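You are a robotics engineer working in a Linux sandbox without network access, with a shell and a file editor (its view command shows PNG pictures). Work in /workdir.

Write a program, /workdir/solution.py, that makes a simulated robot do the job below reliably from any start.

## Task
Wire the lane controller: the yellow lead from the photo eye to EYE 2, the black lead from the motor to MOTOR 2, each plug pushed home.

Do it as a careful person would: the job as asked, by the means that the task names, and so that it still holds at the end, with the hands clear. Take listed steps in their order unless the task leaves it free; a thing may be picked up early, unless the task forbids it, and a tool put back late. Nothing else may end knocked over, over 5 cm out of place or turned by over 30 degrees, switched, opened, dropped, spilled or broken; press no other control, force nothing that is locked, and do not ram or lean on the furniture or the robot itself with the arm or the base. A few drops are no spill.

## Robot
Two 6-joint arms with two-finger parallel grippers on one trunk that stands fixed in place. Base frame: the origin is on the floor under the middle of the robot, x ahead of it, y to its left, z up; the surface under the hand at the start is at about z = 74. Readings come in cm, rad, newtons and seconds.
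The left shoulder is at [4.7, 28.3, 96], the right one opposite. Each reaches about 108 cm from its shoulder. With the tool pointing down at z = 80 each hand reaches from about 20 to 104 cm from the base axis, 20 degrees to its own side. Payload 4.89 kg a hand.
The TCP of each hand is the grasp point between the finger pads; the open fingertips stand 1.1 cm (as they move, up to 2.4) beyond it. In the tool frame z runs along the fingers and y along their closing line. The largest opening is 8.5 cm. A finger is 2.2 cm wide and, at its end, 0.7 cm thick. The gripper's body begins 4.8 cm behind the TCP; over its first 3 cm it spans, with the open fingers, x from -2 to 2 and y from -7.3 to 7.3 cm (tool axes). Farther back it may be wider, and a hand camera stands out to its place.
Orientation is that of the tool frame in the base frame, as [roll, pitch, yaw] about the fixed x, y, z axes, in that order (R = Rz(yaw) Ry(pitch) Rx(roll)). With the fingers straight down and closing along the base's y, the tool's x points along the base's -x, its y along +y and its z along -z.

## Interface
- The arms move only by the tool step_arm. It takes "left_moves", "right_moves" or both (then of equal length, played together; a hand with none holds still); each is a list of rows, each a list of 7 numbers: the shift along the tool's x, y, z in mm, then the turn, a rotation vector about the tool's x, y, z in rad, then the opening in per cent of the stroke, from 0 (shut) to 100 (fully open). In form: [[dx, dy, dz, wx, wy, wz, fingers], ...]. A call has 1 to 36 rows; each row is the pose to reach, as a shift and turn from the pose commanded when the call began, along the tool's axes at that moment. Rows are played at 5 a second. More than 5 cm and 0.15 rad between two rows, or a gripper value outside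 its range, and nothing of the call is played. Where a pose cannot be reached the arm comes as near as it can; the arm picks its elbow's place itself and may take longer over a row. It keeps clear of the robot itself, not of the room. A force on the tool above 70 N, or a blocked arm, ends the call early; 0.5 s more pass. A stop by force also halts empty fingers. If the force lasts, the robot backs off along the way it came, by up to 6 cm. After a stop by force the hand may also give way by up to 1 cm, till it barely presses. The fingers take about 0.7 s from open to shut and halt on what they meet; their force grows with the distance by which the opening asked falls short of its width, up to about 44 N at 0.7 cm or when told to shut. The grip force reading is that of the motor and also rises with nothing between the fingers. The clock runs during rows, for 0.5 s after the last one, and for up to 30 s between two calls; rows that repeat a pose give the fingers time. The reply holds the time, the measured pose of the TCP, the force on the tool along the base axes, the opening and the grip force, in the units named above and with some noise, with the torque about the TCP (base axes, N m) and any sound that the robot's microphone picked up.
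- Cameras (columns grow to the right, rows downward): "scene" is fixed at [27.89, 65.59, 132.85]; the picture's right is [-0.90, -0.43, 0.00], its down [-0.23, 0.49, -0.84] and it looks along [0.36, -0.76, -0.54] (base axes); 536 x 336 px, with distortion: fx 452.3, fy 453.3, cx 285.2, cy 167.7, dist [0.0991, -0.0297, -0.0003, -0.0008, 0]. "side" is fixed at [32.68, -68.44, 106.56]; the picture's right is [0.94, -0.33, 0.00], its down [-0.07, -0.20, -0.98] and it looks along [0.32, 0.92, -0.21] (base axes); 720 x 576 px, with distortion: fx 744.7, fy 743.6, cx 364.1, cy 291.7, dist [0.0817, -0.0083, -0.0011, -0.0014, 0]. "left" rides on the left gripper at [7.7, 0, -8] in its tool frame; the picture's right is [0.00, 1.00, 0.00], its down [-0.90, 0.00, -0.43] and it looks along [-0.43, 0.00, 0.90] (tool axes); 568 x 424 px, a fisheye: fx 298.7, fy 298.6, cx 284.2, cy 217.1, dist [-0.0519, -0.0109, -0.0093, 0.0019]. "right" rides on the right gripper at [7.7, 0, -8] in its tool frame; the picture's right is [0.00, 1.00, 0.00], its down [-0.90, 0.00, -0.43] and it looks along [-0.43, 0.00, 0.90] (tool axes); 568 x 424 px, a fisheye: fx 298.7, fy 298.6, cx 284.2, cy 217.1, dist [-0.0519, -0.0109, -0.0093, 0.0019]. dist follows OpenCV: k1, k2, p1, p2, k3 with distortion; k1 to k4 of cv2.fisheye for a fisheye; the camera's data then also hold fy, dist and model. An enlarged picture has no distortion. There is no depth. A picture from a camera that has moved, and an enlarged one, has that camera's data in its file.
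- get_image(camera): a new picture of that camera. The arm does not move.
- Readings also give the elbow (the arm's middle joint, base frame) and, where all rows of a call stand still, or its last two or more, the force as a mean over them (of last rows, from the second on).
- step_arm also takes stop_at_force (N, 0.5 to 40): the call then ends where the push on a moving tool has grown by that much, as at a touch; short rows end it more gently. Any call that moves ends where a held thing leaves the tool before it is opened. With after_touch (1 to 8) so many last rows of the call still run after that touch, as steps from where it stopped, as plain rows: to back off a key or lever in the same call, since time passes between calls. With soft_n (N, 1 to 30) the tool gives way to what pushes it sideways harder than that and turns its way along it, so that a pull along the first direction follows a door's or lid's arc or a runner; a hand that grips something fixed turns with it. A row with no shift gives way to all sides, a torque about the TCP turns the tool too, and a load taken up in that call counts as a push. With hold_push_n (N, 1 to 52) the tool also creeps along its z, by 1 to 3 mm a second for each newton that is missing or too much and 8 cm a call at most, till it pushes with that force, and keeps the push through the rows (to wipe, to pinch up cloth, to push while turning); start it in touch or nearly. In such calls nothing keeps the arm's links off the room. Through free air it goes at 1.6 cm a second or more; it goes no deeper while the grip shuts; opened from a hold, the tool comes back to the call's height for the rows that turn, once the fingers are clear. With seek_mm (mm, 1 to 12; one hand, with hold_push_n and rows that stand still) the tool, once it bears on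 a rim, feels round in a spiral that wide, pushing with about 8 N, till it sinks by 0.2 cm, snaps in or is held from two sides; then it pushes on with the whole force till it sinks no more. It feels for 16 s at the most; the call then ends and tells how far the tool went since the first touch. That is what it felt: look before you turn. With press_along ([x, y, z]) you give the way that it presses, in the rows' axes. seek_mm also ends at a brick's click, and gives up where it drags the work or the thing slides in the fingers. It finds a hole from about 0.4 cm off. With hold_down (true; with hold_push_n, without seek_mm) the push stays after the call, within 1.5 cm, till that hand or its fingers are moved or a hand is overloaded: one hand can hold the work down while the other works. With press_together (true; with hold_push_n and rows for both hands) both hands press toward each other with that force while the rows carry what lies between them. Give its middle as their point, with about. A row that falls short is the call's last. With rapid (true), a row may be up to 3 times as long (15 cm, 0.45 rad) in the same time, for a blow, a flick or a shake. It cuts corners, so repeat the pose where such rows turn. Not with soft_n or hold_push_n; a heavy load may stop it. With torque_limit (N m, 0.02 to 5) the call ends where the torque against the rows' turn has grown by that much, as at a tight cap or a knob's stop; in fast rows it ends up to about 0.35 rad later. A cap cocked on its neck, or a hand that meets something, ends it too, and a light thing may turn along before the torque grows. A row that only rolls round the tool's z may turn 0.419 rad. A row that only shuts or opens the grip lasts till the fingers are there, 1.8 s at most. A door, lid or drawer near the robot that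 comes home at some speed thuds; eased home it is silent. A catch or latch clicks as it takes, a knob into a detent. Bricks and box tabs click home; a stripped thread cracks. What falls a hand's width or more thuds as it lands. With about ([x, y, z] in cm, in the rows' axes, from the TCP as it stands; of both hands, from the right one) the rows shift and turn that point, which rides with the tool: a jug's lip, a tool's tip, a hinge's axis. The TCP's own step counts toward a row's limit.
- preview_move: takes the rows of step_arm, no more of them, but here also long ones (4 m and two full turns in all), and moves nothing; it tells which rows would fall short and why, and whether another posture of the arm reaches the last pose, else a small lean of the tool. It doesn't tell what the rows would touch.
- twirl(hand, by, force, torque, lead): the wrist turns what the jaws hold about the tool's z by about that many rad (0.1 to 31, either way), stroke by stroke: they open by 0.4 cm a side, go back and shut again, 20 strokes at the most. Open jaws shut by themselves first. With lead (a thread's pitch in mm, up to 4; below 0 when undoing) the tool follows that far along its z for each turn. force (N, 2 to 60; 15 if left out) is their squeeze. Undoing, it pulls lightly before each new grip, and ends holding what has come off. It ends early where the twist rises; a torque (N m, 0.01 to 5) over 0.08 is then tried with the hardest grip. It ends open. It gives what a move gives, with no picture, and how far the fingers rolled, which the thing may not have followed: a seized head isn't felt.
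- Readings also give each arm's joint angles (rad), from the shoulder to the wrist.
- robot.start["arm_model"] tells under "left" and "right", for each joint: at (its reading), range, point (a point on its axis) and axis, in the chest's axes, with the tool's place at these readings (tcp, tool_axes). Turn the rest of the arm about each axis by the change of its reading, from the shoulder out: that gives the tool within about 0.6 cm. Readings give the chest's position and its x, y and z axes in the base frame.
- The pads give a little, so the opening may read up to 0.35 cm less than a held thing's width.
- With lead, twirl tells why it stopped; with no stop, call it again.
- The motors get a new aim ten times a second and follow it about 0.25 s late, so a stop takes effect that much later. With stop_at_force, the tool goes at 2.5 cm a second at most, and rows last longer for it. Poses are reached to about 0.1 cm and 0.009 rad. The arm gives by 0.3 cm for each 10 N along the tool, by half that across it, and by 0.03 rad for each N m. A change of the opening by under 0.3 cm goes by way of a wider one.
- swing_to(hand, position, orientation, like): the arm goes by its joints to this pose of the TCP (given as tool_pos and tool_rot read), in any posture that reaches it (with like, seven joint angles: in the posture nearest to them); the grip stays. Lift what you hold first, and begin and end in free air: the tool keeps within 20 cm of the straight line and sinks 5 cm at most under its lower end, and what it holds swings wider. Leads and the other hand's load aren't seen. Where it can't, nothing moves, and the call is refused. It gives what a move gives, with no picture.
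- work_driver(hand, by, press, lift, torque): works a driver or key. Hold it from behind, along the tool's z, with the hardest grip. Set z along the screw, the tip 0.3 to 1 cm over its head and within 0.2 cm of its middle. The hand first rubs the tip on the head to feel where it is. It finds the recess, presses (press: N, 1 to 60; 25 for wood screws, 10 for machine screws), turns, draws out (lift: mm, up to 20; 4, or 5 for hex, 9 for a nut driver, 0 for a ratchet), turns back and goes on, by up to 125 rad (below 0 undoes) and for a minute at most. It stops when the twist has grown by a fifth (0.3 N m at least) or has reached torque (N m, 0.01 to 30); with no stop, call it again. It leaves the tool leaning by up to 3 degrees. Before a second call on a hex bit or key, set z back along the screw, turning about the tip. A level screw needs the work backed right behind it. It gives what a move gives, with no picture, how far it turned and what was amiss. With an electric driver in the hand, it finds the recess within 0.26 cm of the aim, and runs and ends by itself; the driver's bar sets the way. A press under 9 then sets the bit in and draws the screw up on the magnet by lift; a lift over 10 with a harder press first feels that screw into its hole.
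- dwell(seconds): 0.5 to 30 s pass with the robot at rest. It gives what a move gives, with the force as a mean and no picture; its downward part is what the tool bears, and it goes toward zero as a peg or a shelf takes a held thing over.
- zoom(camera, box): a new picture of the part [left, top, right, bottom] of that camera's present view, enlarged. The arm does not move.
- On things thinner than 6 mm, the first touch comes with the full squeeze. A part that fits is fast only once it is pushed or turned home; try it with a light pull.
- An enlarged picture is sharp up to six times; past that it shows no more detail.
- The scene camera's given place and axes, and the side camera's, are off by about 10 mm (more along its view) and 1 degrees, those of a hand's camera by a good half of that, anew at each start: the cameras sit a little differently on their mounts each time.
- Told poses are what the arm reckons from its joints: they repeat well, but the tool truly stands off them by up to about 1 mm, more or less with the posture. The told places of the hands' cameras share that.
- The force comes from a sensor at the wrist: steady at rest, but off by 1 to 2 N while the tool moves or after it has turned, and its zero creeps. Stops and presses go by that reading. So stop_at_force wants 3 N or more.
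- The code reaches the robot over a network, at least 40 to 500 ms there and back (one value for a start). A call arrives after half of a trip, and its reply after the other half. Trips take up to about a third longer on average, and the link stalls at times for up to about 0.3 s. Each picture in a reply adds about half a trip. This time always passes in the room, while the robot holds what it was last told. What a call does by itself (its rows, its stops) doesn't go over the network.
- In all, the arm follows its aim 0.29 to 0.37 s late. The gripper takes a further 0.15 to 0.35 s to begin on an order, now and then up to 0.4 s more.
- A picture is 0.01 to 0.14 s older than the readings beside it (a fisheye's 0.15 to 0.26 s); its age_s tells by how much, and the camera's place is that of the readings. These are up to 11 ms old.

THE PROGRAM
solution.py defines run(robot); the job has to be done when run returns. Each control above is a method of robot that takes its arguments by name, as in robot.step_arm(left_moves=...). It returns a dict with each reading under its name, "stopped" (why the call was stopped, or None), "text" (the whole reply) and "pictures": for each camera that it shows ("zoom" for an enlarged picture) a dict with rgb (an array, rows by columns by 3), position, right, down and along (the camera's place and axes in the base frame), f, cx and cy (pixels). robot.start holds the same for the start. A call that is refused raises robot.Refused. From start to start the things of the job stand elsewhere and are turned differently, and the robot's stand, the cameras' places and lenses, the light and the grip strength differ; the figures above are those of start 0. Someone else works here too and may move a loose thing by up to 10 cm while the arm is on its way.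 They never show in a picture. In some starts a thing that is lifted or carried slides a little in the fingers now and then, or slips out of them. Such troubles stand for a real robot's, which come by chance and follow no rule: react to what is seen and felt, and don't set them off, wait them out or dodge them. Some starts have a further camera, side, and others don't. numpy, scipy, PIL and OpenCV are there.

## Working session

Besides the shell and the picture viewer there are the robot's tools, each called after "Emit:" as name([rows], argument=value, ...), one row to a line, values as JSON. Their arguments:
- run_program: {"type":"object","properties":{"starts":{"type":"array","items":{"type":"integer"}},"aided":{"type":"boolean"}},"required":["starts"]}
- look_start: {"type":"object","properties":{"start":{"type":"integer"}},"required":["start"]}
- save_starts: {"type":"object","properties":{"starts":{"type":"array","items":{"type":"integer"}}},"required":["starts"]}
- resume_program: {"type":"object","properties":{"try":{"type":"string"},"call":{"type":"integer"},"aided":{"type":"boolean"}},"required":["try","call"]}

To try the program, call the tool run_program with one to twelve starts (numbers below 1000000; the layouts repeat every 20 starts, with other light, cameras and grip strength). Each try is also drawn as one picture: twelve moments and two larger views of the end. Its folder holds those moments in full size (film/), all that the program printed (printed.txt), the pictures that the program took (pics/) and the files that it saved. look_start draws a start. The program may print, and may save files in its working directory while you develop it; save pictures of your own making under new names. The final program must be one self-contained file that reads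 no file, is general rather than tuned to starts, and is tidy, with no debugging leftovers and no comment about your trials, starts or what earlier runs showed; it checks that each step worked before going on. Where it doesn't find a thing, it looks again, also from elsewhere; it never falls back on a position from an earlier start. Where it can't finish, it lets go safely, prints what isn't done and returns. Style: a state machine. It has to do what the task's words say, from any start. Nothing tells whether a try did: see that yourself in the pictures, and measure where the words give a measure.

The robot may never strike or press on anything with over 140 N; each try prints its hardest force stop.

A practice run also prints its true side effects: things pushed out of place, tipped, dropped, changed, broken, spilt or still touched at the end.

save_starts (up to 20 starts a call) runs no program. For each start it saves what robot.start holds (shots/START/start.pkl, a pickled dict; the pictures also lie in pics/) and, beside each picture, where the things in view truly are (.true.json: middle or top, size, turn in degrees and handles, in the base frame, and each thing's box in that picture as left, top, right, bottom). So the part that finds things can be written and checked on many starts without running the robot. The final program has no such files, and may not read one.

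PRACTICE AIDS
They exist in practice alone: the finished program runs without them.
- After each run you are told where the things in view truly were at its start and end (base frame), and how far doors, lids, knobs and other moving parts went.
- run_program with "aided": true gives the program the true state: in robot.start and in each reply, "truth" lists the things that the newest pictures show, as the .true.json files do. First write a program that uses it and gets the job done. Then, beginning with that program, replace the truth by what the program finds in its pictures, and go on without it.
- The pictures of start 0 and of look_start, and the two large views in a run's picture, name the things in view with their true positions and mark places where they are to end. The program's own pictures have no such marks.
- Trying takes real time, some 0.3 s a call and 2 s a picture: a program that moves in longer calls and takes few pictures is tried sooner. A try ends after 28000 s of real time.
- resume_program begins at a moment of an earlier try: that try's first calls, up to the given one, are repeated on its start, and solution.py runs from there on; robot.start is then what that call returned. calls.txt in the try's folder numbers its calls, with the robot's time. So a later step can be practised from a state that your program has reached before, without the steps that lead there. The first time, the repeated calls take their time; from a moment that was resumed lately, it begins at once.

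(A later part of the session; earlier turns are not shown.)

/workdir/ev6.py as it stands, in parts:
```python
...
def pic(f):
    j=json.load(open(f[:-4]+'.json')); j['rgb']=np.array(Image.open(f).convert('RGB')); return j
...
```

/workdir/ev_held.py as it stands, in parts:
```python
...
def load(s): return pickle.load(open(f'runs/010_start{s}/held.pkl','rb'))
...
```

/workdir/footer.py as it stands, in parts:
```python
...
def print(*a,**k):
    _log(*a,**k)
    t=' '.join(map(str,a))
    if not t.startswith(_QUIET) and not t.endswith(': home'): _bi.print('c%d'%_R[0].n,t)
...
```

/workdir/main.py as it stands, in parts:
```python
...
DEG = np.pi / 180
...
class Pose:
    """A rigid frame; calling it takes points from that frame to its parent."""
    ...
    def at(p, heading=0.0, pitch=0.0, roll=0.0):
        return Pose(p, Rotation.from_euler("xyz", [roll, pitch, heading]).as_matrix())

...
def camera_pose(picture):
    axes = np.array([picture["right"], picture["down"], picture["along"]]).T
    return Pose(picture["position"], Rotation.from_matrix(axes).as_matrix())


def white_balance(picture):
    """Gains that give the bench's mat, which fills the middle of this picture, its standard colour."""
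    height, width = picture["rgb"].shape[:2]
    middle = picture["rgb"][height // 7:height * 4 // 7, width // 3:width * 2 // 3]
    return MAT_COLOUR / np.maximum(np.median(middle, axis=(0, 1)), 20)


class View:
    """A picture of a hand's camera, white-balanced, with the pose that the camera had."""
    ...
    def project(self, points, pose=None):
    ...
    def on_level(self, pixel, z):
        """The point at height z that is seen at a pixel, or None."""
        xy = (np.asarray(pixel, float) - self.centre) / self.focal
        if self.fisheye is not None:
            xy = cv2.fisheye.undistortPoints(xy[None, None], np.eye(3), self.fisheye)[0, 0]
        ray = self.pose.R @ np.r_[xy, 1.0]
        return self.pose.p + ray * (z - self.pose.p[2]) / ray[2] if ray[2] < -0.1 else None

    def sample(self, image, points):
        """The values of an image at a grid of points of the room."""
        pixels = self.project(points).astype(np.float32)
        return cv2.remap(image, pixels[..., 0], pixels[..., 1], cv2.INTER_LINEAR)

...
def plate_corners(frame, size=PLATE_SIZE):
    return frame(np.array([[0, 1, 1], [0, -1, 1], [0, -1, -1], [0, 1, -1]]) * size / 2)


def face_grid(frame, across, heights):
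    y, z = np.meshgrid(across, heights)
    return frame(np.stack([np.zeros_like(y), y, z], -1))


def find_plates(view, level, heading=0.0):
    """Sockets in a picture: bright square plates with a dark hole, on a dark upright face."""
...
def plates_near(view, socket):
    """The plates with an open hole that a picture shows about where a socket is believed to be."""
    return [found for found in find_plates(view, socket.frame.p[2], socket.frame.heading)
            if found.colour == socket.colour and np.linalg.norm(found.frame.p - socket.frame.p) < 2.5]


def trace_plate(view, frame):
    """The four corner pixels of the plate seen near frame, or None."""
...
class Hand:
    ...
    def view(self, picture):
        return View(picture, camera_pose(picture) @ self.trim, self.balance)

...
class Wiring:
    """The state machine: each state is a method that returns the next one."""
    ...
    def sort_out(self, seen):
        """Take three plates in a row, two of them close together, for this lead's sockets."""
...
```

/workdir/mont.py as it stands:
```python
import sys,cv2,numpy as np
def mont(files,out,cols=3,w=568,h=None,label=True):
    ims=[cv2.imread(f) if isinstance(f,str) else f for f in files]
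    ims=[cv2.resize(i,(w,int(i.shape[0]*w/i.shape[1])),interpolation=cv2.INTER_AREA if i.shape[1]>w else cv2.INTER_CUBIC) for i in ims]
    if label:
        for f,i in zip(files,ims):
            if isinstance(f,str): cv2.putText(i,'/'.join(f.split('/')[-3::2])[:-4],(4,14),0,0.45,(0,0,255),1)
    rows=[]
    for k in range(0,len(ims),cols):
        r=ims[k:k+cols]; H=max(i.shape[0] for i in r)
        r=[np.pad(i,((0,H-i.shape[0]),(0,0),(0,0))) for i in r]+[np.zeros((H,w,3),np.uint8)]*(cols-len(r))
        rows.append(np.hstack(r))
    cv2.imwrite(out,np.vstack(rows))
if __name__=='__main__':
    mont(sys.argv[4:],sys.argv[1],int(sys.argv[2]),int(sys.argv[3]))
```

Emit:
run_program(starts=[7009,7010,7011,7012,7013,7014,7015,7016,7017,7018,7019,7020])

```text
start 7009: the program ran to its end; ended at 224 s after 139 calls; force stops 0; side effects: none; picture: runs/029_start7009/film.png
truly, at the start (base frame, cm): yellow lead middle [64.3, 7.5, 74.3]; yellow plug middle [70.4, 18.6, 74.8], turned -68.0 degrees; yellow plug middle [76.5, 3.8, 74.8], turned -68.0 degrees; black lead middle [62.5, -11.8, 74.3]; black plug middle [69.9, -23.0, 74.8], turned -105.0 degrees; black plug middle [74.4, -5.6, 74.8], turned -105.0 degrees
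truly, at the end (base frame, cm): yellow lead middle [73.4, 18.7, 76.5]; yellow plug middle [82.5, 29.0, 78.0], turned -90.0 degrees; yellow plug middle [82.5, 8.5, 78.0], turned -90.0 degrees; black lead middle [72.5, -11.9, 76.0]; black plug middle [82.4, -20.0, 78.0], turned -90.0 degrees; black plug middle [82.4, -3.8, 78.0], turned -90.0 degrees

start 7010: the program ran to its end; ended at 210 s after 139 calls; force stops 0; side effects: none; picture: runs/029_start7010/film.png
truly, at the start (base frame, cm): yellow lead middle [49.8, 14.4, 74.3]; yellow plug middle [57.6, 24.5, 74.8], turned -77.0 degrees; yellow plug middle [61.3, 8.9, 74.8], turned -77.0 degrees; black lead middle [55.4, -11.5, 74.3]; black plug middle [67.1, -18.0, 74.8], turned -77.0 degrees; black plug middle [63.1, -0.5, 74.8], turned -77.0 degrees
truly, at the end (base frame, cm): yellow lead middle [63.4, 18.7, 76.5]; yellow plug middle [72.5, 29.0, 78.0], turned -90.0 degrees; yellow plug middle [72.5, 8.5, 78.0], turned -90.0 degrees; black lead middle [62.5, -11.9, 76.0]; black plug middle [72.4, -20.0, 78.0], turned -90.0 degrees; black plug middle [72.4, -3.8, 78.0], turned -90.0 degrees

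start 7011: the program ran to its end; ended at 239 s after 152 calls; force stops 0; side effects: none; picture: runs/029_start7011/film.png
truly, at the start (base frame, cm): yellow lead middle [58.7, 9.2, 74.4]; yellow plug middle [62.4, 21.4, 74.8], turned -55.0 degrees; yellow plug middle [71.3, 8.3, 74.9], turned -55.0 degrees; black lead middle [61.1, -3.6, 74.4]; black plug middle [68.5, -14.7, 74.8], turned -105.0 degrees; black plug middle [73.0, 2.6, 74.8], turned -104.0 degrees
truly, at the end (base frame, cm): yellow lead middle [68.4, 13.6, 76.4]; yellow plug middle [77.5, 24.0, 78.0], turned -90.0 degrees; yellow plug middle [77.5, 3.5, 78.0], turned -90.0 degrees; black lead middle [67.5, -16.9, 76.0]; black plug middle [77.4, -25.0, 78.0], turned -90.0 degrees; black plug middle [77.4, -8.8, 78.0], turned -90.0 degrees
c115 drawing the black lead into the open
c117 stopped: stopped in row 21 (right hand): the force on the tool changed by as much as was asked; the commanded

start 7012: the program ran to its end; ended at 225 s after 139 calls; force stops 0; side effects: none; picture: runs/029_start7012/film.png
truly, at the start (base frame, cm): yellow lead middle [55.5, 19.1, 74.3]; yellow plug middle [68.2, 20.4, 74.8], turned -123.0 degrees; yellow plug middle [59.5, 7.0, 74.8], turned -123.0 degrees; black lead middle [56.6, -16.3, 74.3]; black plug middle [64.2, -27.3, 74.8], turned -103.0 degrees; black plug middle [68.3, -9.8, 74.8], turned -103.0 degrees
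truly, at the end (base frame, cm): yellow lead middle [68.4, 13.7, 76.5]; yellow plug middle [77.5, 24.0, 78.0], turned -90.0 degrees; yellow plug middle [77.5, 3.5, 78.0], turned -90.0 degrees; black lead middle [67.5, -16.9, 76.0]; black plug middle [77.4, -25.0, 78.0], turned -90.0 degrees; black plug middle [77.4, -8.8, 78.0], turned -91.0 degrees

start 7013: the program ran to its end; ended at 303 s after 150 calls; force stops 0; side effects: none; picture: runs/029_start7013/film.png
truly, at the start (base frame, cm): yellow lead middle [71.0, 13.2, 74.3]; yellow plug middle [82.7, 18.3, 74.8], turned -105.0 degrees; yellow plug middle [78.5, 2.9, 74.8], turned -105.0 degrees; black lead middle [63.7, -9.3, 74.3]; black plug middle [76.5, -13.2, 74.8], turned -65.0 degrees; black plug middle [69.0, 3.1, 74.8], turned -65.0 degrees
truly, at the end (base frame, cm): yellow lead middle [73.4, 13.7, 76.3]; yellow plug middle [82.5, 24.0, 78.0], turned -90.0 degrees; yellow plug middle [82.5, 3.5, 78.0], turned -90.0 degrees; black lead middle [72.5, -16.9, 76.0]; black plug middle [82.4, -25.0, 78.0], turned -90.0 degrees; black plug middle [82.4, -8.8, 78.0], turned -90.0 degrees
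c27 drawing the yellow lead into the open
c29 stopped: stopped in row 21 (left hand): the force on the tool changed by as much as was asked; the commanded

start 7014: the program ran to its end; ended at 273 s after 139 calls; force stops 0; side effects: none; picture: runs/029_start7014/film.png
truly, at the start (base frame, cm): yellow lead middle [52.6, 10.2, 74.3]; yellow plug middle [57.9, 21.8, 74.8], turned -63.0 degrees; yellow plug middle [65.1, 7.5, 74.8], turned -63.0 degrees; black lead middle [57.2, -10.0, 74.3]; black plug middle [64.8, -21.0, 74.8], turned -103.0 degrees; black plug middle [68.9, -3.5, 74.8], turned -103.0 degrees
truly, at the end (base frame, cm): yellow lead middle [63.4, 23.7, 76.5]; yellow plug middle [72.5, 34.0, 78.0], turned -90.0 degrees; yellow plug middle [72.5, 13.5, 78.0], turned -90.0 degrees; black lead middle [62.5, -6.9, 76.0]; black plug middle [72.4, -15.0, 78.0], turned -90.0 degrees; black plug middle [72.4, 1.2, 78.0], turned -90.0 degrees

start 7015: the program ran to its end; ended at 228 s after 142 calls; force stops 0; side effects: none; picture: runs/029_start7015/film.png
truly, at the start (base frame, cm): yellow lead middle [54.7, 16.9, 74.3]; yellow plug middle [67.0, 20.4, 74.8], turned -113.0 degrees; yellow plug middle [60.7, 5.7, 74.8], turned -113.0 degrees; black lead middle [51.9, -9.6, 74.3]; black plug middle [62.9, -17.3, 74.8], turned -83.0 degrees; black plug middle [60.7, 0.6, 74.8], turned -83.0 degrees
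truly, at the end (base frame, cm): yellow lead middle [68.4, 13.7, 76.3]; yellow plug middle [77.5, 24.0, 78.0], turned -90.0 degrees; yellow plug middle [77.5, 3.5, 78.0], turned -90.0 degrees; black lead middle [67.5, -16.9, 76.0]; black plug middle [77.4, -25.0, 78.0], turned -90.0 degrees; black plug middle [77.4, -8.8, 78.0], turned -90.0 degrees

start 7016: the program ran to its end; ended at 199 s after 139 calls; force stops 0; side effects: none; picture: runs/029_start7016/film.png
truly, at the start (base frame, cm): yellow lead middle [59.8, 16.6, 74.3]; yellow plug middle [70.7, 23.2, 74.8], turned -97.0 degrees; yellow plug middle [68.7, 7.4, 74.8], turned -97.0 degrees; black lead middle [52.1, -10.2, 74.3]; black plug middle [61.6, -19.6, 74.8], turned -92.0 degrees; black plug middle [62.3, -1.6, 74.8], turned -92.0 degrees
truly, at the end (base frame, cm): yellow lead middle [68.4, 13.7, 76.5]; yellow plug middle [77.5, 24.0, 78.0], turned -90.0 degrees; yellow plug middle [77.5, 3.5, 78.0], turned -90.0 degrees; black lead middle [67.5, -16.9, 76.0]; black plug middle [77.4, -25.0, 78.0], turned -90.0 degrees; black plug middle [77.4, -8.8, 78.0], turned -90.0 degrees

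start 7017: the program ran to its end; ended at 217 s after 139 calls; force stops 0; side effects: none; picture: runs/029_start7017/film.png
truly, at the start (base frame, cm): yellow lead middle [49.2, 17.6, 74.3]; yellow plug middle [61.4, 21.4, 74.8], turned -112.0 degrees; yellow plug middle [55.5, 6.5, 74.8], turned -112.0 degrees; black lead middle [54.0, -4.9, 74.3]; black plug middle [61.6, -15.9, 74.8], turned -103.0 degrees; black plug middle [65.7, 1.6, 74.8], turned -103.0 degrees
truly, at the end (base frame, cm): yellow lead middle [63.4, 18.7, 76.4]; yellow plug middle [72.5, 29.0, 78.0], turned -90.0 degrees; yellow plug middle [72.5, 8.5, 78.0], turned -90.0 degrees; black lead middle [62.5, -11.9, 76.1]; black plug middle [72.4, -20.0, 78.0], turned -90.0 degrees; black plug middle [72.4, -3.8, 78.0], turned -90.0 degrees

start 7018: the program ran to its end; ended at 243 s after 140 calls; force stops 0; side effects: none; picture: runs/029_start7018/film.png
truly, at the start (base frame, cm): yellow lead middle [63.8, 27.7, 74.3]; yellow plug middle [76.4, 29.9, 74.8], turned -119.0 degrees; yellow plug middle [68.6, 15.9, 74.8], turned -119.0 degrees; black lead middle [61.3, -11.6, 74.3]; black plug middle [73.8, -16.4, 74.8], turned -69.0 degrees; black plug middle [67.3, 0.4, 74.8], turned -69.0 degrees
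truly, at the end (base frame, cm): yellow lead middle [68.4, 23.7, 76.4]; yellow plug middle [77.5, 34.0, 78.0], turned -90.0 degrees; yellow plug middle [77.5, 13.5, 78.0], turned -90.0 degrees; black lead middle [67.5, -6.9, 75.9]; black plug middle [77.4, -15.0, 78.0], turned -90.0 degrees; black plug middle [77.4, 1.2, 78.0], turned -90.0 degrees

start 7019: the program ran to its end; ended at 224 s after 139 calls; force stops 0; side effects: none; picture: runs/029_start7019/film.png
truly, at the start (base frame, cm): yellow lead middle [48.1, 11.5, 74.3]; yellow plug middle [60.8, 13.1, 74.8], turned -122.0 degrees; yellow plug middle [52.3, -0.5, 74.8], turned -122.0 degrees; black lead middle [54.8, -19.2, 74.3]; black plug middle [61.4, -30.8, 74.8], turned -108.0 degrees; black plug middle [67.0, -13.7, 74.8], turned -108.0 degrees
truly, at the end (base frame, cm): yellow lead middle [63.4, 8.7, 76.5]; yellow plug middle [72.5, 19.0, 78.0], turned -90.0 degrees; yellow plug middle [72.5, -1.5, 78.0], turned -90.0 degrees; black lead middle [62.5, -21.9, 76.0]; black plug middle [72.4, -30.0, 78.0], turned -90.0 degrees; black plug middle [72.4, -13.8, 78.0], turned -90.0 degrees

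start 7020: the program ran to its end; ended at 225 s after 139 calls; force stops 0; side effects: none; picture: runs/029_start7020/film.png
truly, at the start (base frame, cm): yellow lead middle [50.9, 19.0, 74.3]; yellow plug middle [63.5, 21.1, 74.8], turned -119.0 degrees; yellow plug middle [55.6, 7.1, 74.8], turned -119.0 degrees; black lead middle [57.8, -9.1, 74.3]; black plug middle [67.7, -18.1, 74.8], turned -90.0 degrees; black plug middle [67.7, -0.1, 74.8], turned -90.0 degrees
truly, at the end (base frame, cm): yellow lead middle [63.4, 18.7, 76.5]; yellow plug middle [72.5, 29.0, 78.0], turned -90.0 degrees; yellow plug middle [72.5, 8.5, 78.0], turned -90.0 degrees; black lead middle [62.5, -11.9, 76.0]; black plug middle [72.4, -20.0, 78.0], turned -90.0 degrees; black plug middle [72.4, -3.8, 78.0], turned -90.0 degrees
```

```bash
cd /workdir && python3 margins.py '029_*'; grep -n "^\[\|plug\|pushed" runs/029_start7015/log.txt | cut -c1-170 | head -90; python3 mont.py view/a.png 3 520 runs/028_start7005/dbg_009.jpg runs/028_start7005/dbg_016.jpg runs/028_start7001/dbg_001.jpg runs/028_start7003/dbg_029.jpg runs/028_start7003/dbg_007.jpg runs/028_start6021/dbg_026.jpg
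```

```text
('-misfit', 'black') 12 median -1.2 ['-3.00 start7016#', '-1.70 start7010#', '-1.40 start7011#', '-1.40 start7015#']
('-misfit', 'yellow') 12 median -0.7 ['-2.00 start7016#', '-1.60 start7020#', '-1.00 start7011#', '-1.00 start7019#']
('digits', '') 12 median 16 ['11.00 start7012#', '12.00 start7013#', '15.00 start7014#', '16.00 start7009#']
('fit_plug', 'black') 24 median 0.92 ['0.86 start7013#32', '0.89 start7015#28', '0.90 start7010#28', '0.90 start7013#25']
('fit_plug', 'yellow') 24 median 0.97 ['0.95 start7010#5', '0.95 start7014#5', '0.95 start7018#12', '0.96 start7009#5']
('locate_gripped', 'black') 24 median 0.85 ['0.76 start7013#26', '0.78 start7009#22', '0.80 start7019#29', '0.81 start7010#22']
('locate_gripped', 'yellow') 24 median 0.94 ['0.80 start7018#13', '0.85 start7018#6', '0.91 start7012#6', '0.91 start7013#10']
('locate_held', 'black') 48 median 0.94 ['0.89 start7013#35', '0.91 start7010#24', '0.91 start7010#30', '0.91 start7020#24']
('locate_held', 'yellow') 48 median 0.94 ['0.81 start7018#15', '0.81 start7018#7', '0.86 start7012#8', '0.86 start7013#12']
('locate_plug', 'black') 38 median 0.74 ['0.35 start7011#24', '0.50 start7011#27', '0.50 start7011#29', '0.67 start7010#17']
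('locate_plug', 'yellow') 38 median 0.97 ['0.94 start7019#10', '0.95 start7015#10', '0.95 start7018#1', '0.95 start7018#3']
('locate_seated', 'black') 24 median 0.66 ['0.64 start7013#36', '0.64 start7016#32', '0.64 start7017#32', '0.65 start7009#32']
('locate_seated', 'mixed') 36 median 0.91 ['0.62 start7018#34', '0.64 start7012#33', '0.64 start7017#33', '0.64 start7018#35']
('locate_seated', 'yellow') 24 median 0.95 ['0.64 start7018#9', '0.70 start7018#16', '0.88 start7013#20', '0.90 start7020#16']
('nsight', 'black') 12 median 11 ['11.00 start7009#', '11.00 start7010#', '11.00 start7011#', '11.00 start7012#']
('nsight', 'yellow') 12 median 11 ['6.00 start7012#', '7.00 start7013#', '11.00 start7009#', '11.00 start7010#']
push force 22 28 gap -0.28 0.06 no snap []
gaps [(-0.11, 'the motor', '029_start7011'), (-0.11, 'the motor', '029_start7011'), (-0.11, 'the motor', '029_start7016')] [(0.05, 'the photo eye', '029_start7013'), (0.06, 'EYE 2', '029_start7013'), (0.06, 'EYE 2', '029_start7016'), (0.06, 'the photo eye', '029_start7018'), (0.07, 'EYE 2', '029_start7012')]
1:[survey] call 0 t 0
2:[measure] call 6 t 10
14:[find] call 23 t 28
15:   #1 locate_plug [67.03 20.39 74.75] rpy [  0.5  -0.4 -23.2] sup 0.96 (0.1s)
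17:   #3 locate_plug [60.78  5.68 74.76] rpy [ -0.5  -0.2 -23. ] sup 0.96 (0.1s)
19:yellow plug for the photo eye at [67.03 20.39 74.75], heading -23 deg
20:[grasp] call 27 t 31
21:   #5 fit_plug [67.02 20.38 74.73] rpy [ -0.1  -0.2 -23. ] sup 0.97 (0.0s)
23:[carry] call 32 t 40
24:[align] call 33 t 44
26:[insert] call 34 t 44
28:[push] call 36 t 48
35:pushed with 25 N to -0.28 cm from home, and it snapped in
37:[check] call 46 t 68
39:the plug in the photo eye stands 0.03 cm from home
40:[find] call 48 t 69
41:   #10 locate_plug [61.14  5.72 74.74] rpy [ -0.2  -0.5 -47.1] sup 0.95 (0.1s)
43:yellow plug for EYE 2 at [61.14  5.72 74.74], heading -47 deg
44:[grasp] call 51 t 72
45:   #12 fit_plug [61.17  5.71 74.72] rpy [ -0.2  -0.4 -47.1] sup 0.98 (0.0s)
47:[carry] call 56 t 81
48:[align] call 57 t 85
50:[insert] call 58 t 85
52:[push] call 60 t 90
57:pushed with 22 N to -0.21 cm from home, and it snapped in
59:[check] call 69 t 108
61:the plug in EYE 2 stands 0.02 cm from home
62:[measure] call 72 t 114
74:[find] call 89 t 133
75:   #17 locate_plug [60.93  0.66 74.73] rpy [-0.  -0.1  7. ] sup 0.73 (0.1s)
77:   #19 locate_plug [ 63.19 -17.21  74.73] rpy [-1.3 -0.1  7.3] sup 0.80 (0.1s)
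79:black plug for the motor at [ 63.19 -17.21  74.73], heading 7 deg
80:[grasp] call 93 t 136
81:   #21 fit_plug [ 63.32 -17.24  74.53] rpy [-0.  -1.9  7.1] sup 0.91 (0.0s)
83:[carry] call 98 t 146
84:[align] call 99 t 150
86:[insert] call 100 t 150
88:[push] call 102 t 154
93:pushed with 23 N to -0.16 cm from home, and it snapped in
95:[check] call 110 t 171
97:the plug in the motor stands 0.00 cm from home
98:[find] call 112 t 172
99:   #26 locate_plug [61.55 -0.27 74.78] rpy [-0.   0.2 58.5] sup 0.67 (0.1s)
101:black plug for MOTOR 2 at [61.55 -0.27 74.78], heading 59 deg
102:[grasp] call 115 t 175
103:   #28 fit_plug [61.62 -0.14 74.58] rpy [ 0.  -1.  58.3] sup 0.89 (0.0s)
105:[carry] call 120 t 184
106:[align] call 121 t 189
108:[insert] call 122 t 189
110:[push] call 124 t 194
115:pushed with 22 N to -0.18 cm from home, and it snapped in
117:[check] call 132 t 211
119:the plug in MOTOR 2 stands -0.02 cm from home
120:[inspect] call 134 t 212
121:[check] call 134 t 212
123:the plug in the motor stands 0.01 cm from home
124:[inspect] call 136 t 214
125:[check] call 137 t 218
127:the plug in the photo eye stands 0.01 cm from home
128:[inspect] call 139 t 221
129:[check] call 139 t 221
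131:the plug in EYE 2 stands -0.00 cm from home
132:[inspect] call 141 t 224
133:[finish] call 141 t 224
134:yellow plug in the photo eye: home
135:yellow plug in EYE 2: home
136:black plug in the motor: home
137:black plug in MOTOR 2: home
```

View /workdir/view/a.png

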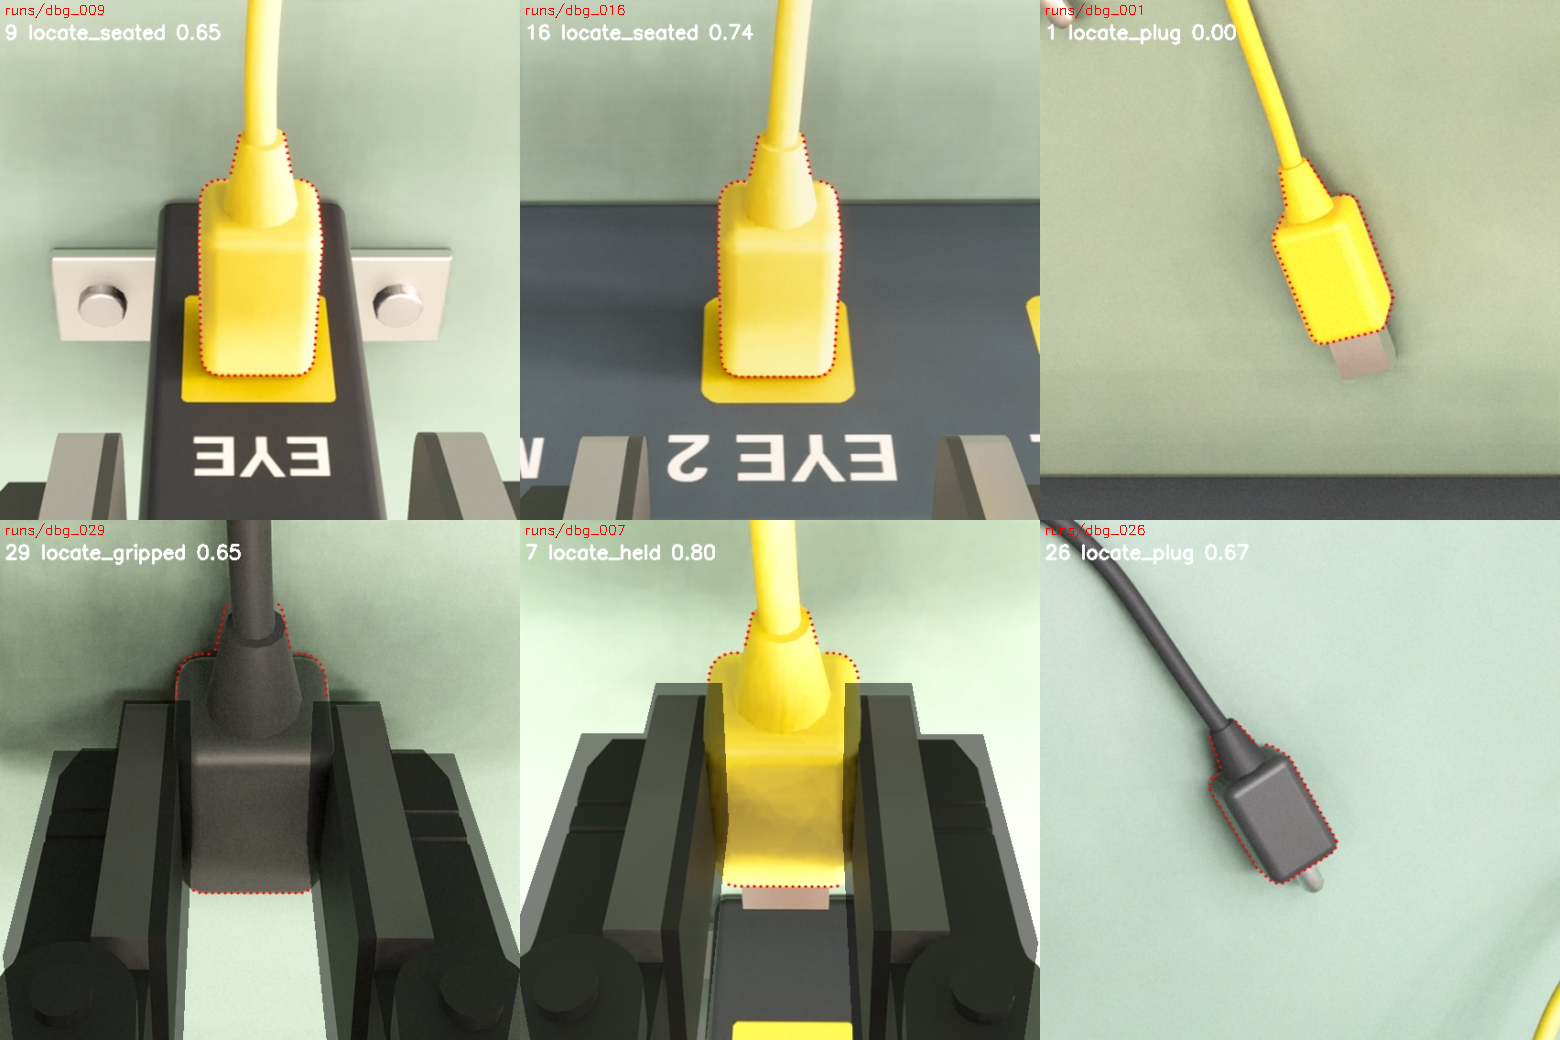

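```bash
cd /workdir && cat > ev9.py <<'EOF'
import glob,pickle,numpy as np,cv2
from main import *
from ev6 import pic
np.set_printoptions(suppress=True,precision=2,linewidth=200)
r=[r for r in pickle.load(open('runs/028_start7001/fits.pkl','rb')) if r[0]=='locate_plug'][0]
v=View(r[2],Pose(*r[3])); px=v.project(Pose(*r[6]).p).astype(int); print(v.rgb[px[1],px[0]], white_balance(pic('runs/028_start7001/pics/000_left.png')))
for s in (7012,7013):
    d=f'runs/029_start{s}'; print(s,white_balance(pic(d+'/pics/000_left.png'))); print(''.join(open(d+'/log.txt').readlines()[:16]))
EOF
python3 ev9.py; python3 mont.py view/a.png 6 260 $(ls runs/029_start7012/pics/*zoom.png | head -11) runs/029_start7012/pics/007_left.png $(ls runs/029_start7013/pics/*zoom.png | head -11) runs/029_start7013/pics/007_left.png runs/029_start7011/dbg_02[4-9].jpg
```

```text
[212.25 222.75  35.09] [0.84 0.91 0.95]
7012 [0.91 0.95 0.91]
[survey] call 0 t 0
   call 2 right [57.98, -14.02, 95.01] F [0.3 2.5 3.4] w 8.52 None []
[measure] call 6 t 11
   adjust trim [ 0.44 -0.19  0.61] [0.09 0.24 0.19] misfit [0.2 0.1 0.2 0.1 0.2 0.3]
   digit 3.6 2
   digit 3.6 None
   digit 9.0 1
   digit 9.0 1
socket of the photo eye at [79.   24.08 78.48], heading -0.4 deg
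socket of EYE 2 at [79.07  3.55 78.51], heading -0.5 deg
[find] call 23 t 30
   #1 locate_plug [68.43 20.49 75.26] rpy [ -0.1  -0.4 -33.7] sup 0.97 (0.1s)
   #2 trace 35.5 cm [66.3 22.2 74.7] -> [58.5  7.8 74.7] (0.15s)
   #3 locate_plug [59.6   7.12 75.27] rpy [ -0.8  -0.4 -33.5] sup 0.98 (0.1s)
   #4 trace 35.5 cm [57.4  8.6 74.7] -> [67.4 21.4 74.7] (0.15s)
yellow plug for the photo eye at [68.43 20.49 75.26], heading -34 deg

7013 [0.95 0.92 0.88]
[survey] call 0 t 0
[measure] call 6 t 12
   adjust trim [-0.61 -0.33  1.36] [-0.36  0.25  0.04] misfit [0.4 0.3 0.3 0.3 0.2 0.2 0.1]
   digit 3.5 2
   digit 3.5 2
   digit 9.0 1
   digit 9.0 1
socket of the photo eye at [83.88 23.97 77.96], heading 0.1 deg
socket of EYE 2 at [83.92  3.49 77.94], heading -0.0 deg
[find] call 23 t 37
   #1 locate_plug [82.53 18.29 74.76] rpy [ -0.4   0.  -15.1] sup 0.98 (0.1s)
   #2 trace 35.5 cm [80.3 19.2 74.2] -> [76.6  3.3 74.2] (0.13s)
   #3 locate_plug [78.33  2.85 74.76] rpy [  0.3  -0.2 -15.1] sup 0.98 (0.1s)
   #4 trace 35.5 cm [76.   3.4 74.2] -> [80.9 18.9 74.2] (0.13s)
yellow plug for the photo eye at [82.53 18.29 74.76], heading -15 deg
[drag] call 27 t 41
[ WARN:0@0.324] global loadsave.cpp:275 findDecoder imread_('runs/029_start7013/pics/007_left.png'): can't open/read file: check file path/integrity
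Traceback (most recent call last):
  File "/workdir/mont.py", line 15, in <module>
    mont(sys.argv[4:],sys.argv[1],int(sys.argv[2]),int(sys.argv[3]))
    ~~~~^^^^^^^^^^^^^^^^^^^^^^^^^^^^^^^^^^^^^^^^^^^^^^^^^^^^^^^^^^^^
  File "/workdir/mont.py", line 4, in mont
    ims=[cv2.resize(i,(w,int(i.shape[0]*w/i.shape[1])),interpolation=cv2.INTER_AREA if i.shape[1]>w else cv2.INTER_CUBIC) for i in ims]
                             ^^^^^^^
AttributeError: 'NoneType' object has no attribute 'shape'
```

View /workdir/view/a.png

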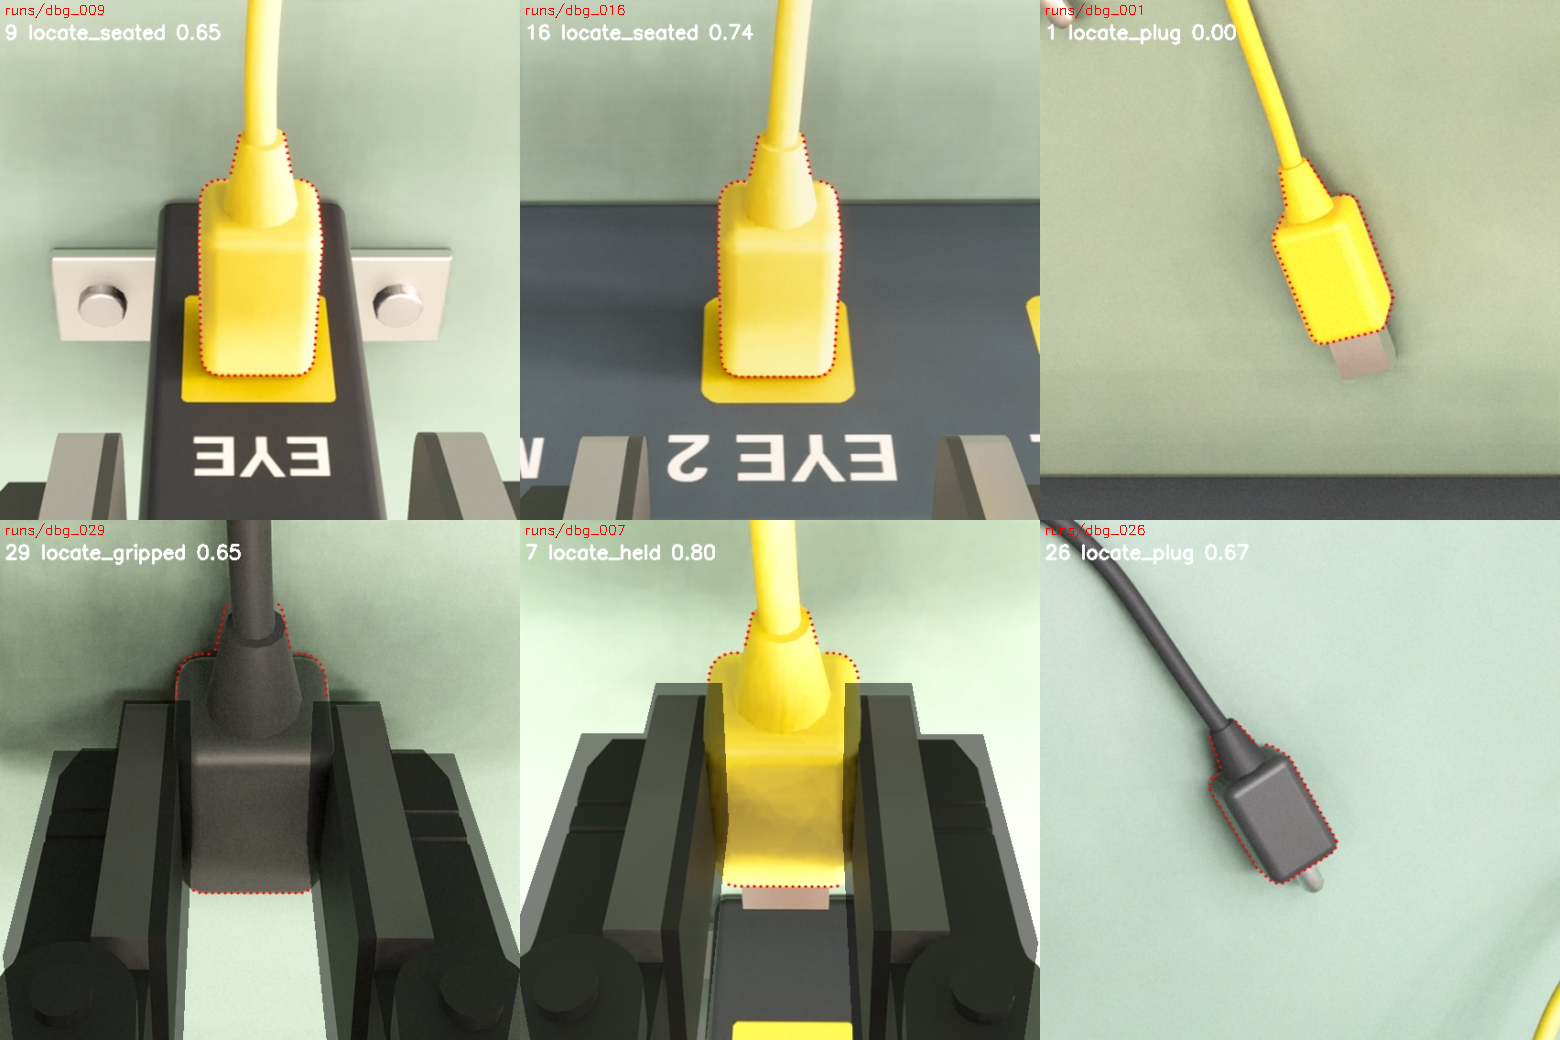

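```bash
cd /workdir && python3 mont.py view/a.png 6 260 $(ls runs/029_start7012/pics/*zoom.png | head -11) $(ls runs/029_start7012/pics/*_left.png | sed -n 2p) $(ls runs/029_start7013/pics/*zoom.png | head -11) $(ls runs/029_start7013/pics/*_left.png | sed -n 2p) runs/029_start7011/dbg_02[4-9].jpg
```

```text
(no output)
```

View /workdir/view/a.png

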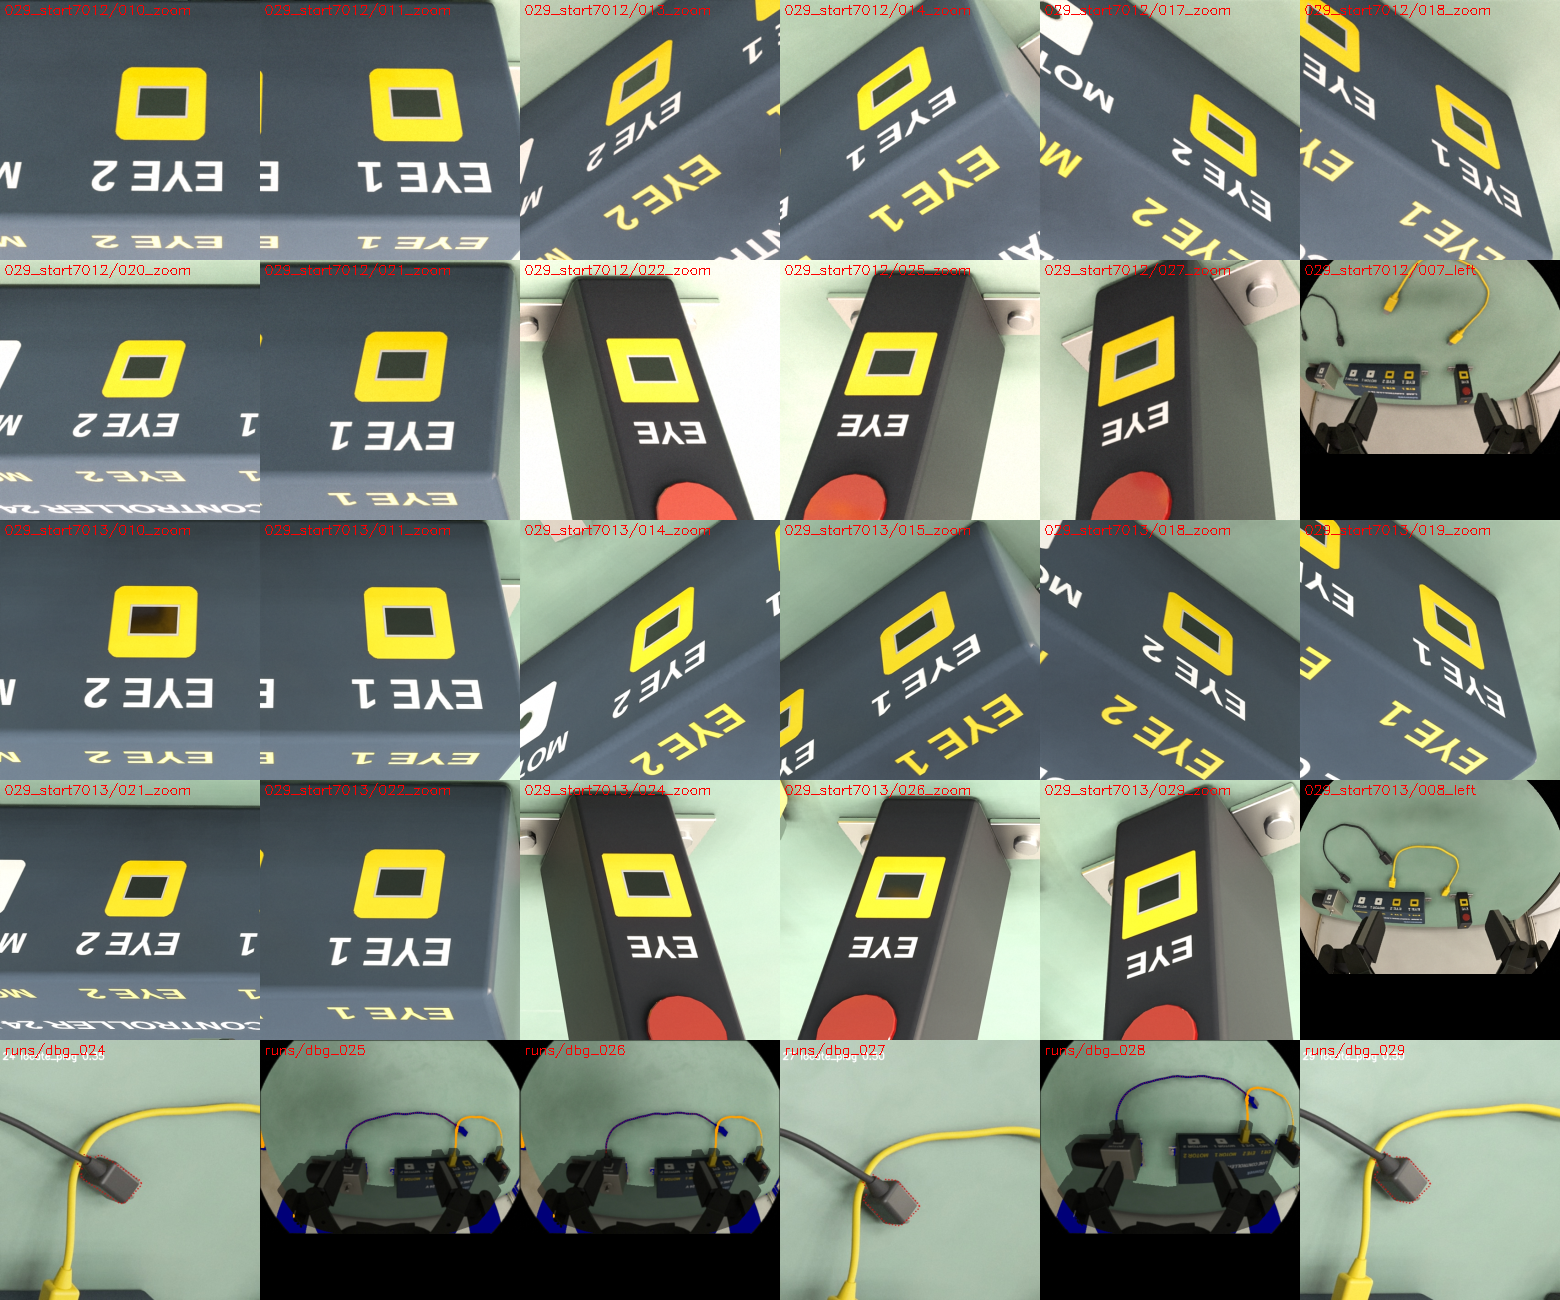

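```bash
cd /workdir && cat > ev10.py <<'EOF'
import glob,pickle,numpy as np,cv2,sys
from main import *
from ev6 import pic
np.set_printoptions(suppress=True,precision=2,linewidth=200)
for s in (7012,7013):
    d=f'runs/029_start{s}'
    fs=sorted(glob.glob(d+'/pics/*.png')); bal=white_balance(pic(d+'/pics/000_left.png'))
    i=[k for k,f in enumerate(fs) if f.endswith('_left.png')][1]
    p=pic(fs[i]); w=Wiring.__new__(Wiring); w.device={};w.ports={};w.colour='yellow'
    assert w.sort_out([s for s in find_plates(View(p,camera_pose(p),bal),78) if s.colour=='yellow'])
    ports,dev=w.ports['yellow'],w.device['yellow']; order=ports*3+ports+[dev]*3
    print([t.frame.p for t in ports+[dev]],dev.frame.heading/DEG)
    for k,f in zip(order,fs[i+1:]):
        p=pic(f); v=View(p,camera_pose(p),bal)
        al=find_plates(v,78,k.frame.heading); near=plates_near(v,k)
        print(f[-12:],[(t.colour,t.frame.p-k.frame.p) for t in al], bool(near) and trace_plate(v,near[0].frame) is not None)
EOF
python3 ev10.py
```

```text
[array([80.32,  2.11, 78.  ]), array([80.32,  7.93, 78.  ]), array([80.35, 23.75, 78.  ])] -0.09909102295332198
010_zoom.png [] False
011_zoom.png [] False
013_zoom.png [('yellow', array([-1.13,  0.45,  0.  ]))] True
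014_zoom.png [('yellow', array([-1.1 ,  0.49,  0.  ]))] True
017_zoom.png [('yellow', array([-0.4 ,  1.35,  0.  ]))] True
018_zoom.png [('yellow', array([-0.37,  1.37,  0.  ])), ('yellow', array([-0.39, -4.25,  0.  ]))] True
020_zoom.png [] False
021_zoom.png [] False
022_zoom.png [('yellow', array([-0.18,  0.61,  0.  ]))] True
025_zoom.png [] False
027_zoom.png [('yellow', array([-0.88, -0.61,  0.  ]))] True
[array([84.34,  3.41, 78.  ]), array([84.37,  9.11, 78.  ]), array([84.3 , 24.72, 78.  ])] 0.16271297796037662
010_zoom.png [] False
011_zoom.png [] False
014_zoom.png [] False
015_zoom.png [] False
018_zoom.png [('yellow', array([-0.59,  0.45,  0.  ]))] True
019_zoom.png [('yellow', array([-0.64,  0.59,  0.  ]))] True
021_zoom.png [('yellow', array([-0.08, -0.31,  0.  ]))] True
022_zoom.png [('yellow', array([-0.12, -0.06,  0.  ]))] True
024_zoom.png [('yellow', array([-0.08,  0.47,  0.  ]))] True
026_zoom.png [('yellow', array([-0.05, -1.05,  0.  ]))] True
029_zoom.png [('yellow', array([ 0.09, -0.44,  0.  ]))] True
```

```bash
cd /workdir && cat > ev11.py <<'EOF'
import glob,pickle,numpy as np,cv2,sys
from main import *
from ev6 import pic
np.set_printoptions(suppress=True,precision=2,linewidth=200)
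def dbg(view,level=78,heading=0):
    red,_,blue=np.moveaxis(cv2.GaussianBlur(view.rgb,(0,0),0.5),-1,0)
    ticks=np.linspace(1.6,-1.6,33); y,z=np.abs(np.meshgrid(ticks,ticks))
    for threshold in (60,80,105,135,170):
        outlines,nesting=cv2.findContours((red>threshold).astype(np.uint8),cv2.RETR_CCOMP,cv2.CHAIN_APPROX_NONE)
        for k,outline in enumerate(outlines):
            shape=cv2.moments(cv2.convexHull(outline))
            if nesting[0,k,3]>=0 or shape['m00']<4000: continue
            middle=view.on_level([shape["m10"]/shape["m00"],shape["m01"]/shape["m00"]],level)
            if middle is None: continue
            frame=Pose.at(middle,heading); expected=cv2.contourArea(view.project(plate_corners(frame)).astype(np.float32))
            if not .4<shape['m00']/expected<2: continue
            grid=face_grid(frame,ticks,ticks); r,b=view.sample(red,grid),view.sample(blue,grid)
            rim=(np.maximum(y,z)>0.75)&(np.maximum(y,z)<1.0)
            hole=(y<.65)&(z<.46); model=ndimage.gaussian_filter(((np.maximum(y,z)<1.2)&~hole).astype(float),1.2)
            print('  ',threshold,middle,'area %.2f b/r %.2f like %.2f hole %.2f'%(shape['m00']/expected,b[rim].mean()/r[rim].mean(),np.corrcoef(model.ravel(),r.ravel())[0,1],r[np.maximum(y,z)<0.15].mean()/r[rim].mean()))
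for s,ns in ((7012,(10,20,25)),(7013,(10,14))):
    d=f'runs/029_start{s}'; bal=white_balance(pic(d+'/pics/000_left.png'))
    for n in ns:
        p=pic(f'{d}/pics/{n:03d}_zoom.png'); print(s,n,p['rgb'].shape,p['position']); dbg(View(p,camera_pose(p),bal))
EOF
python3 ev11.py; grep -h adjust runs/029_start701[23]/log.txt; grep -n "^[0-9]* " runs/029_start7012/calls.txt | head -3
```

```text
7012 10 (568, 568, 3) [63.47, 5.07, 88.73]
   80 [80.19  2.85 78.  ] area 1.28 b/r 0.17 like 0.70 hole 0.24
   105 [80.18  2.85 78.  ] area 1.26 b/r 0.17 like 0.70 hole 0.24
   135 [92.17  2.5  78.  ] area 0.65 b/r 1.10 like 0.18 hole 1.85
   135 [80.18  2.85 78.  ] area 1.24 b/r 0.17 like 0.70 hole 0.24
   170 [80.18  2.85 78.  ] area 1.23 b/r 0.17 like 0.70 hole 0.24
7012 20 (568, 568, 3) [60.97, 14.32, 90.3]
   60 [74.48  4.07 78.  ] area 1.42 b/r 1.03 like -0.03 hole 2.40
   80 [84.8  -0.45 78.  ] area 0.86 b/r 1.12 like -0.06 hole 1.94
   80 [80.13  1.89 78.  ] area 1.36 b/r 0.27 like 0.67 hole 0.24
   80 [74.47  4.08 78.  ] area 1.40 b/r 1.03 like -0.02 hole 2.40
   105 [80.01  1.96 78.  ] area 1.23 b/r 0.25 like 0.74 hole 0.24
   105 [74.46  4.08 78.  ] area 1.37 b/r 1.03 like -0.03 hole 2.42
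   135 [80.    1.97 78.  ] area 1.22 b/r 0.25 like 0.74 hole 0.24
   135 [74.45  4.09 78.  ] area 1.34 b/r 1.03 like -0.04 hole 2.49
   170 [80.01  1.96 78.  ] area 1.19 b/r 0.25 like 0.74 hole 0.24
   170 [74.43  4.07 78.  ] area 1.29 b/r 1.03 like -0.05 hole 2.53
7012 25 (568, 568, 3) [60.99, 33.78, 90.24]
   60 [93.29 14.67 78.  ] area 1.56 b/r 0.31 like 0.50 hole 1.00
   60 [80.07 22.52 78.  ] area 1.36 b/r 0.28 like 0.70 hole 0.25
   80 [93.3  14.66 78.  ] area 1.54 b/r 0.31 like 0.50 hole 1.00
   80 [80.02 22.56 78.  ] area 1.25 b/r 0.28 like 0.74 hole 0.25
   105 [93.32 14.65 78.  ] area 1.52 b/r 0.31 like 0.50 hole 1.00
   105 [80.01 22.57 78.  ] area 1.23 b/r 0.28 like 0.74 hole 0.24
   135 [93.33 14.64 78.  ] area 1.50 b/r 0.31 like 0.49 hole 1.00
   135 [80.02 22.56 78.  ] area 1.22 b/r 0.28 like 0.74 hole 0.25
   170 [93.35 14.62 78.  ] area 1.47 b/r 0.31 like 0.49 hole 1.00
   170 [80.01 22.57 78.  ] area 1.20 b/r 0.28 like 0.75 hole 0.24
7013 10 (568, 568, 3) [67.55, 6.12, 88.81]
   80 [84.27  3.8  78.  ] area 1.23 b/r 0.18 like 0.74 hole 0.22
   105 [84.26  3.8  78.  ] area 1.21 b/r 0.18 like 0.75 hole 0.22
   135 [84.27  3.8  78.  ] area 1.20 b/r 0.18 like 0.74 hole 0.22
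   170 [84.27  3.8  78.  ] area 1.19 b/r 0.18 like 0.74 hole 0.22
7013 14 (568, 568, 3) [73.61, 15.1, 97.58]
   80 [84.96 -2.71 78.  ] area 1.75 b/r 1.03 like 0.15 hole 1.77
   80 [84.39  3.49 78.  ] area 1.30 b/r 0.24 like 0.71 hole 0.26
   105 [84.29 -2.29 78.  ] area 0.72 b/r 0.95 like 0.43 hole 1.56
   105 [84.36  3.55 78.  ] area 1.19 b/r 0.24 like 0.75 hole 0.26
   135 [84.29 -2.29 78.  ] area 0.71 b/r 0.95 like 0.43 hole 1.54
   135 [84.36  3.55 78.  ] area 1.17 b/r 0.24 like 0.75 hole 0.26
   170 [84.29 -2.3  78.  ] area 0.70 b/r 0.95 like 0.44 hole 1.53
   170 [84.36  3.55 78.  ] area 1.15 b/r 0.24 like 0.75 hole 0.26
   170 [80.38  2.51 78.  ] area 1.29 b/r 0.93 like 0.26 hole 1.01
   adjust trim [ 0.44 -0.19  0.61] [0.09 0.24 0.19] misfit [0.2 0.1 0.2 0.1 0.2 0.3]
   adjust trim [ 0.6   0.04 -0.1 ] [-0.02  0.4   0.18] misfit [0.5 0.5 0.8 0.1 0.4 0.3 0.5 0.6 0.5 0.7 0.9]
   adjust trim [-0.61 -0.33  1.36] [-0.36  0.25  0.04] misfit [0.4 0.3 0.3 0.3 0.2 0.2 0.1]
   adjust trim [-0.35 -0.01  0.36] [ 0.06  0.07 -0.23] misfit [0.9 0.4 0.4 0.4 0.5 0.2 0.6 0.6 0.4 0.9 0.7]
1:1 2.4 s step_arm
2:2 4.7 s step_arm
3:3 4.9 s get_image
```

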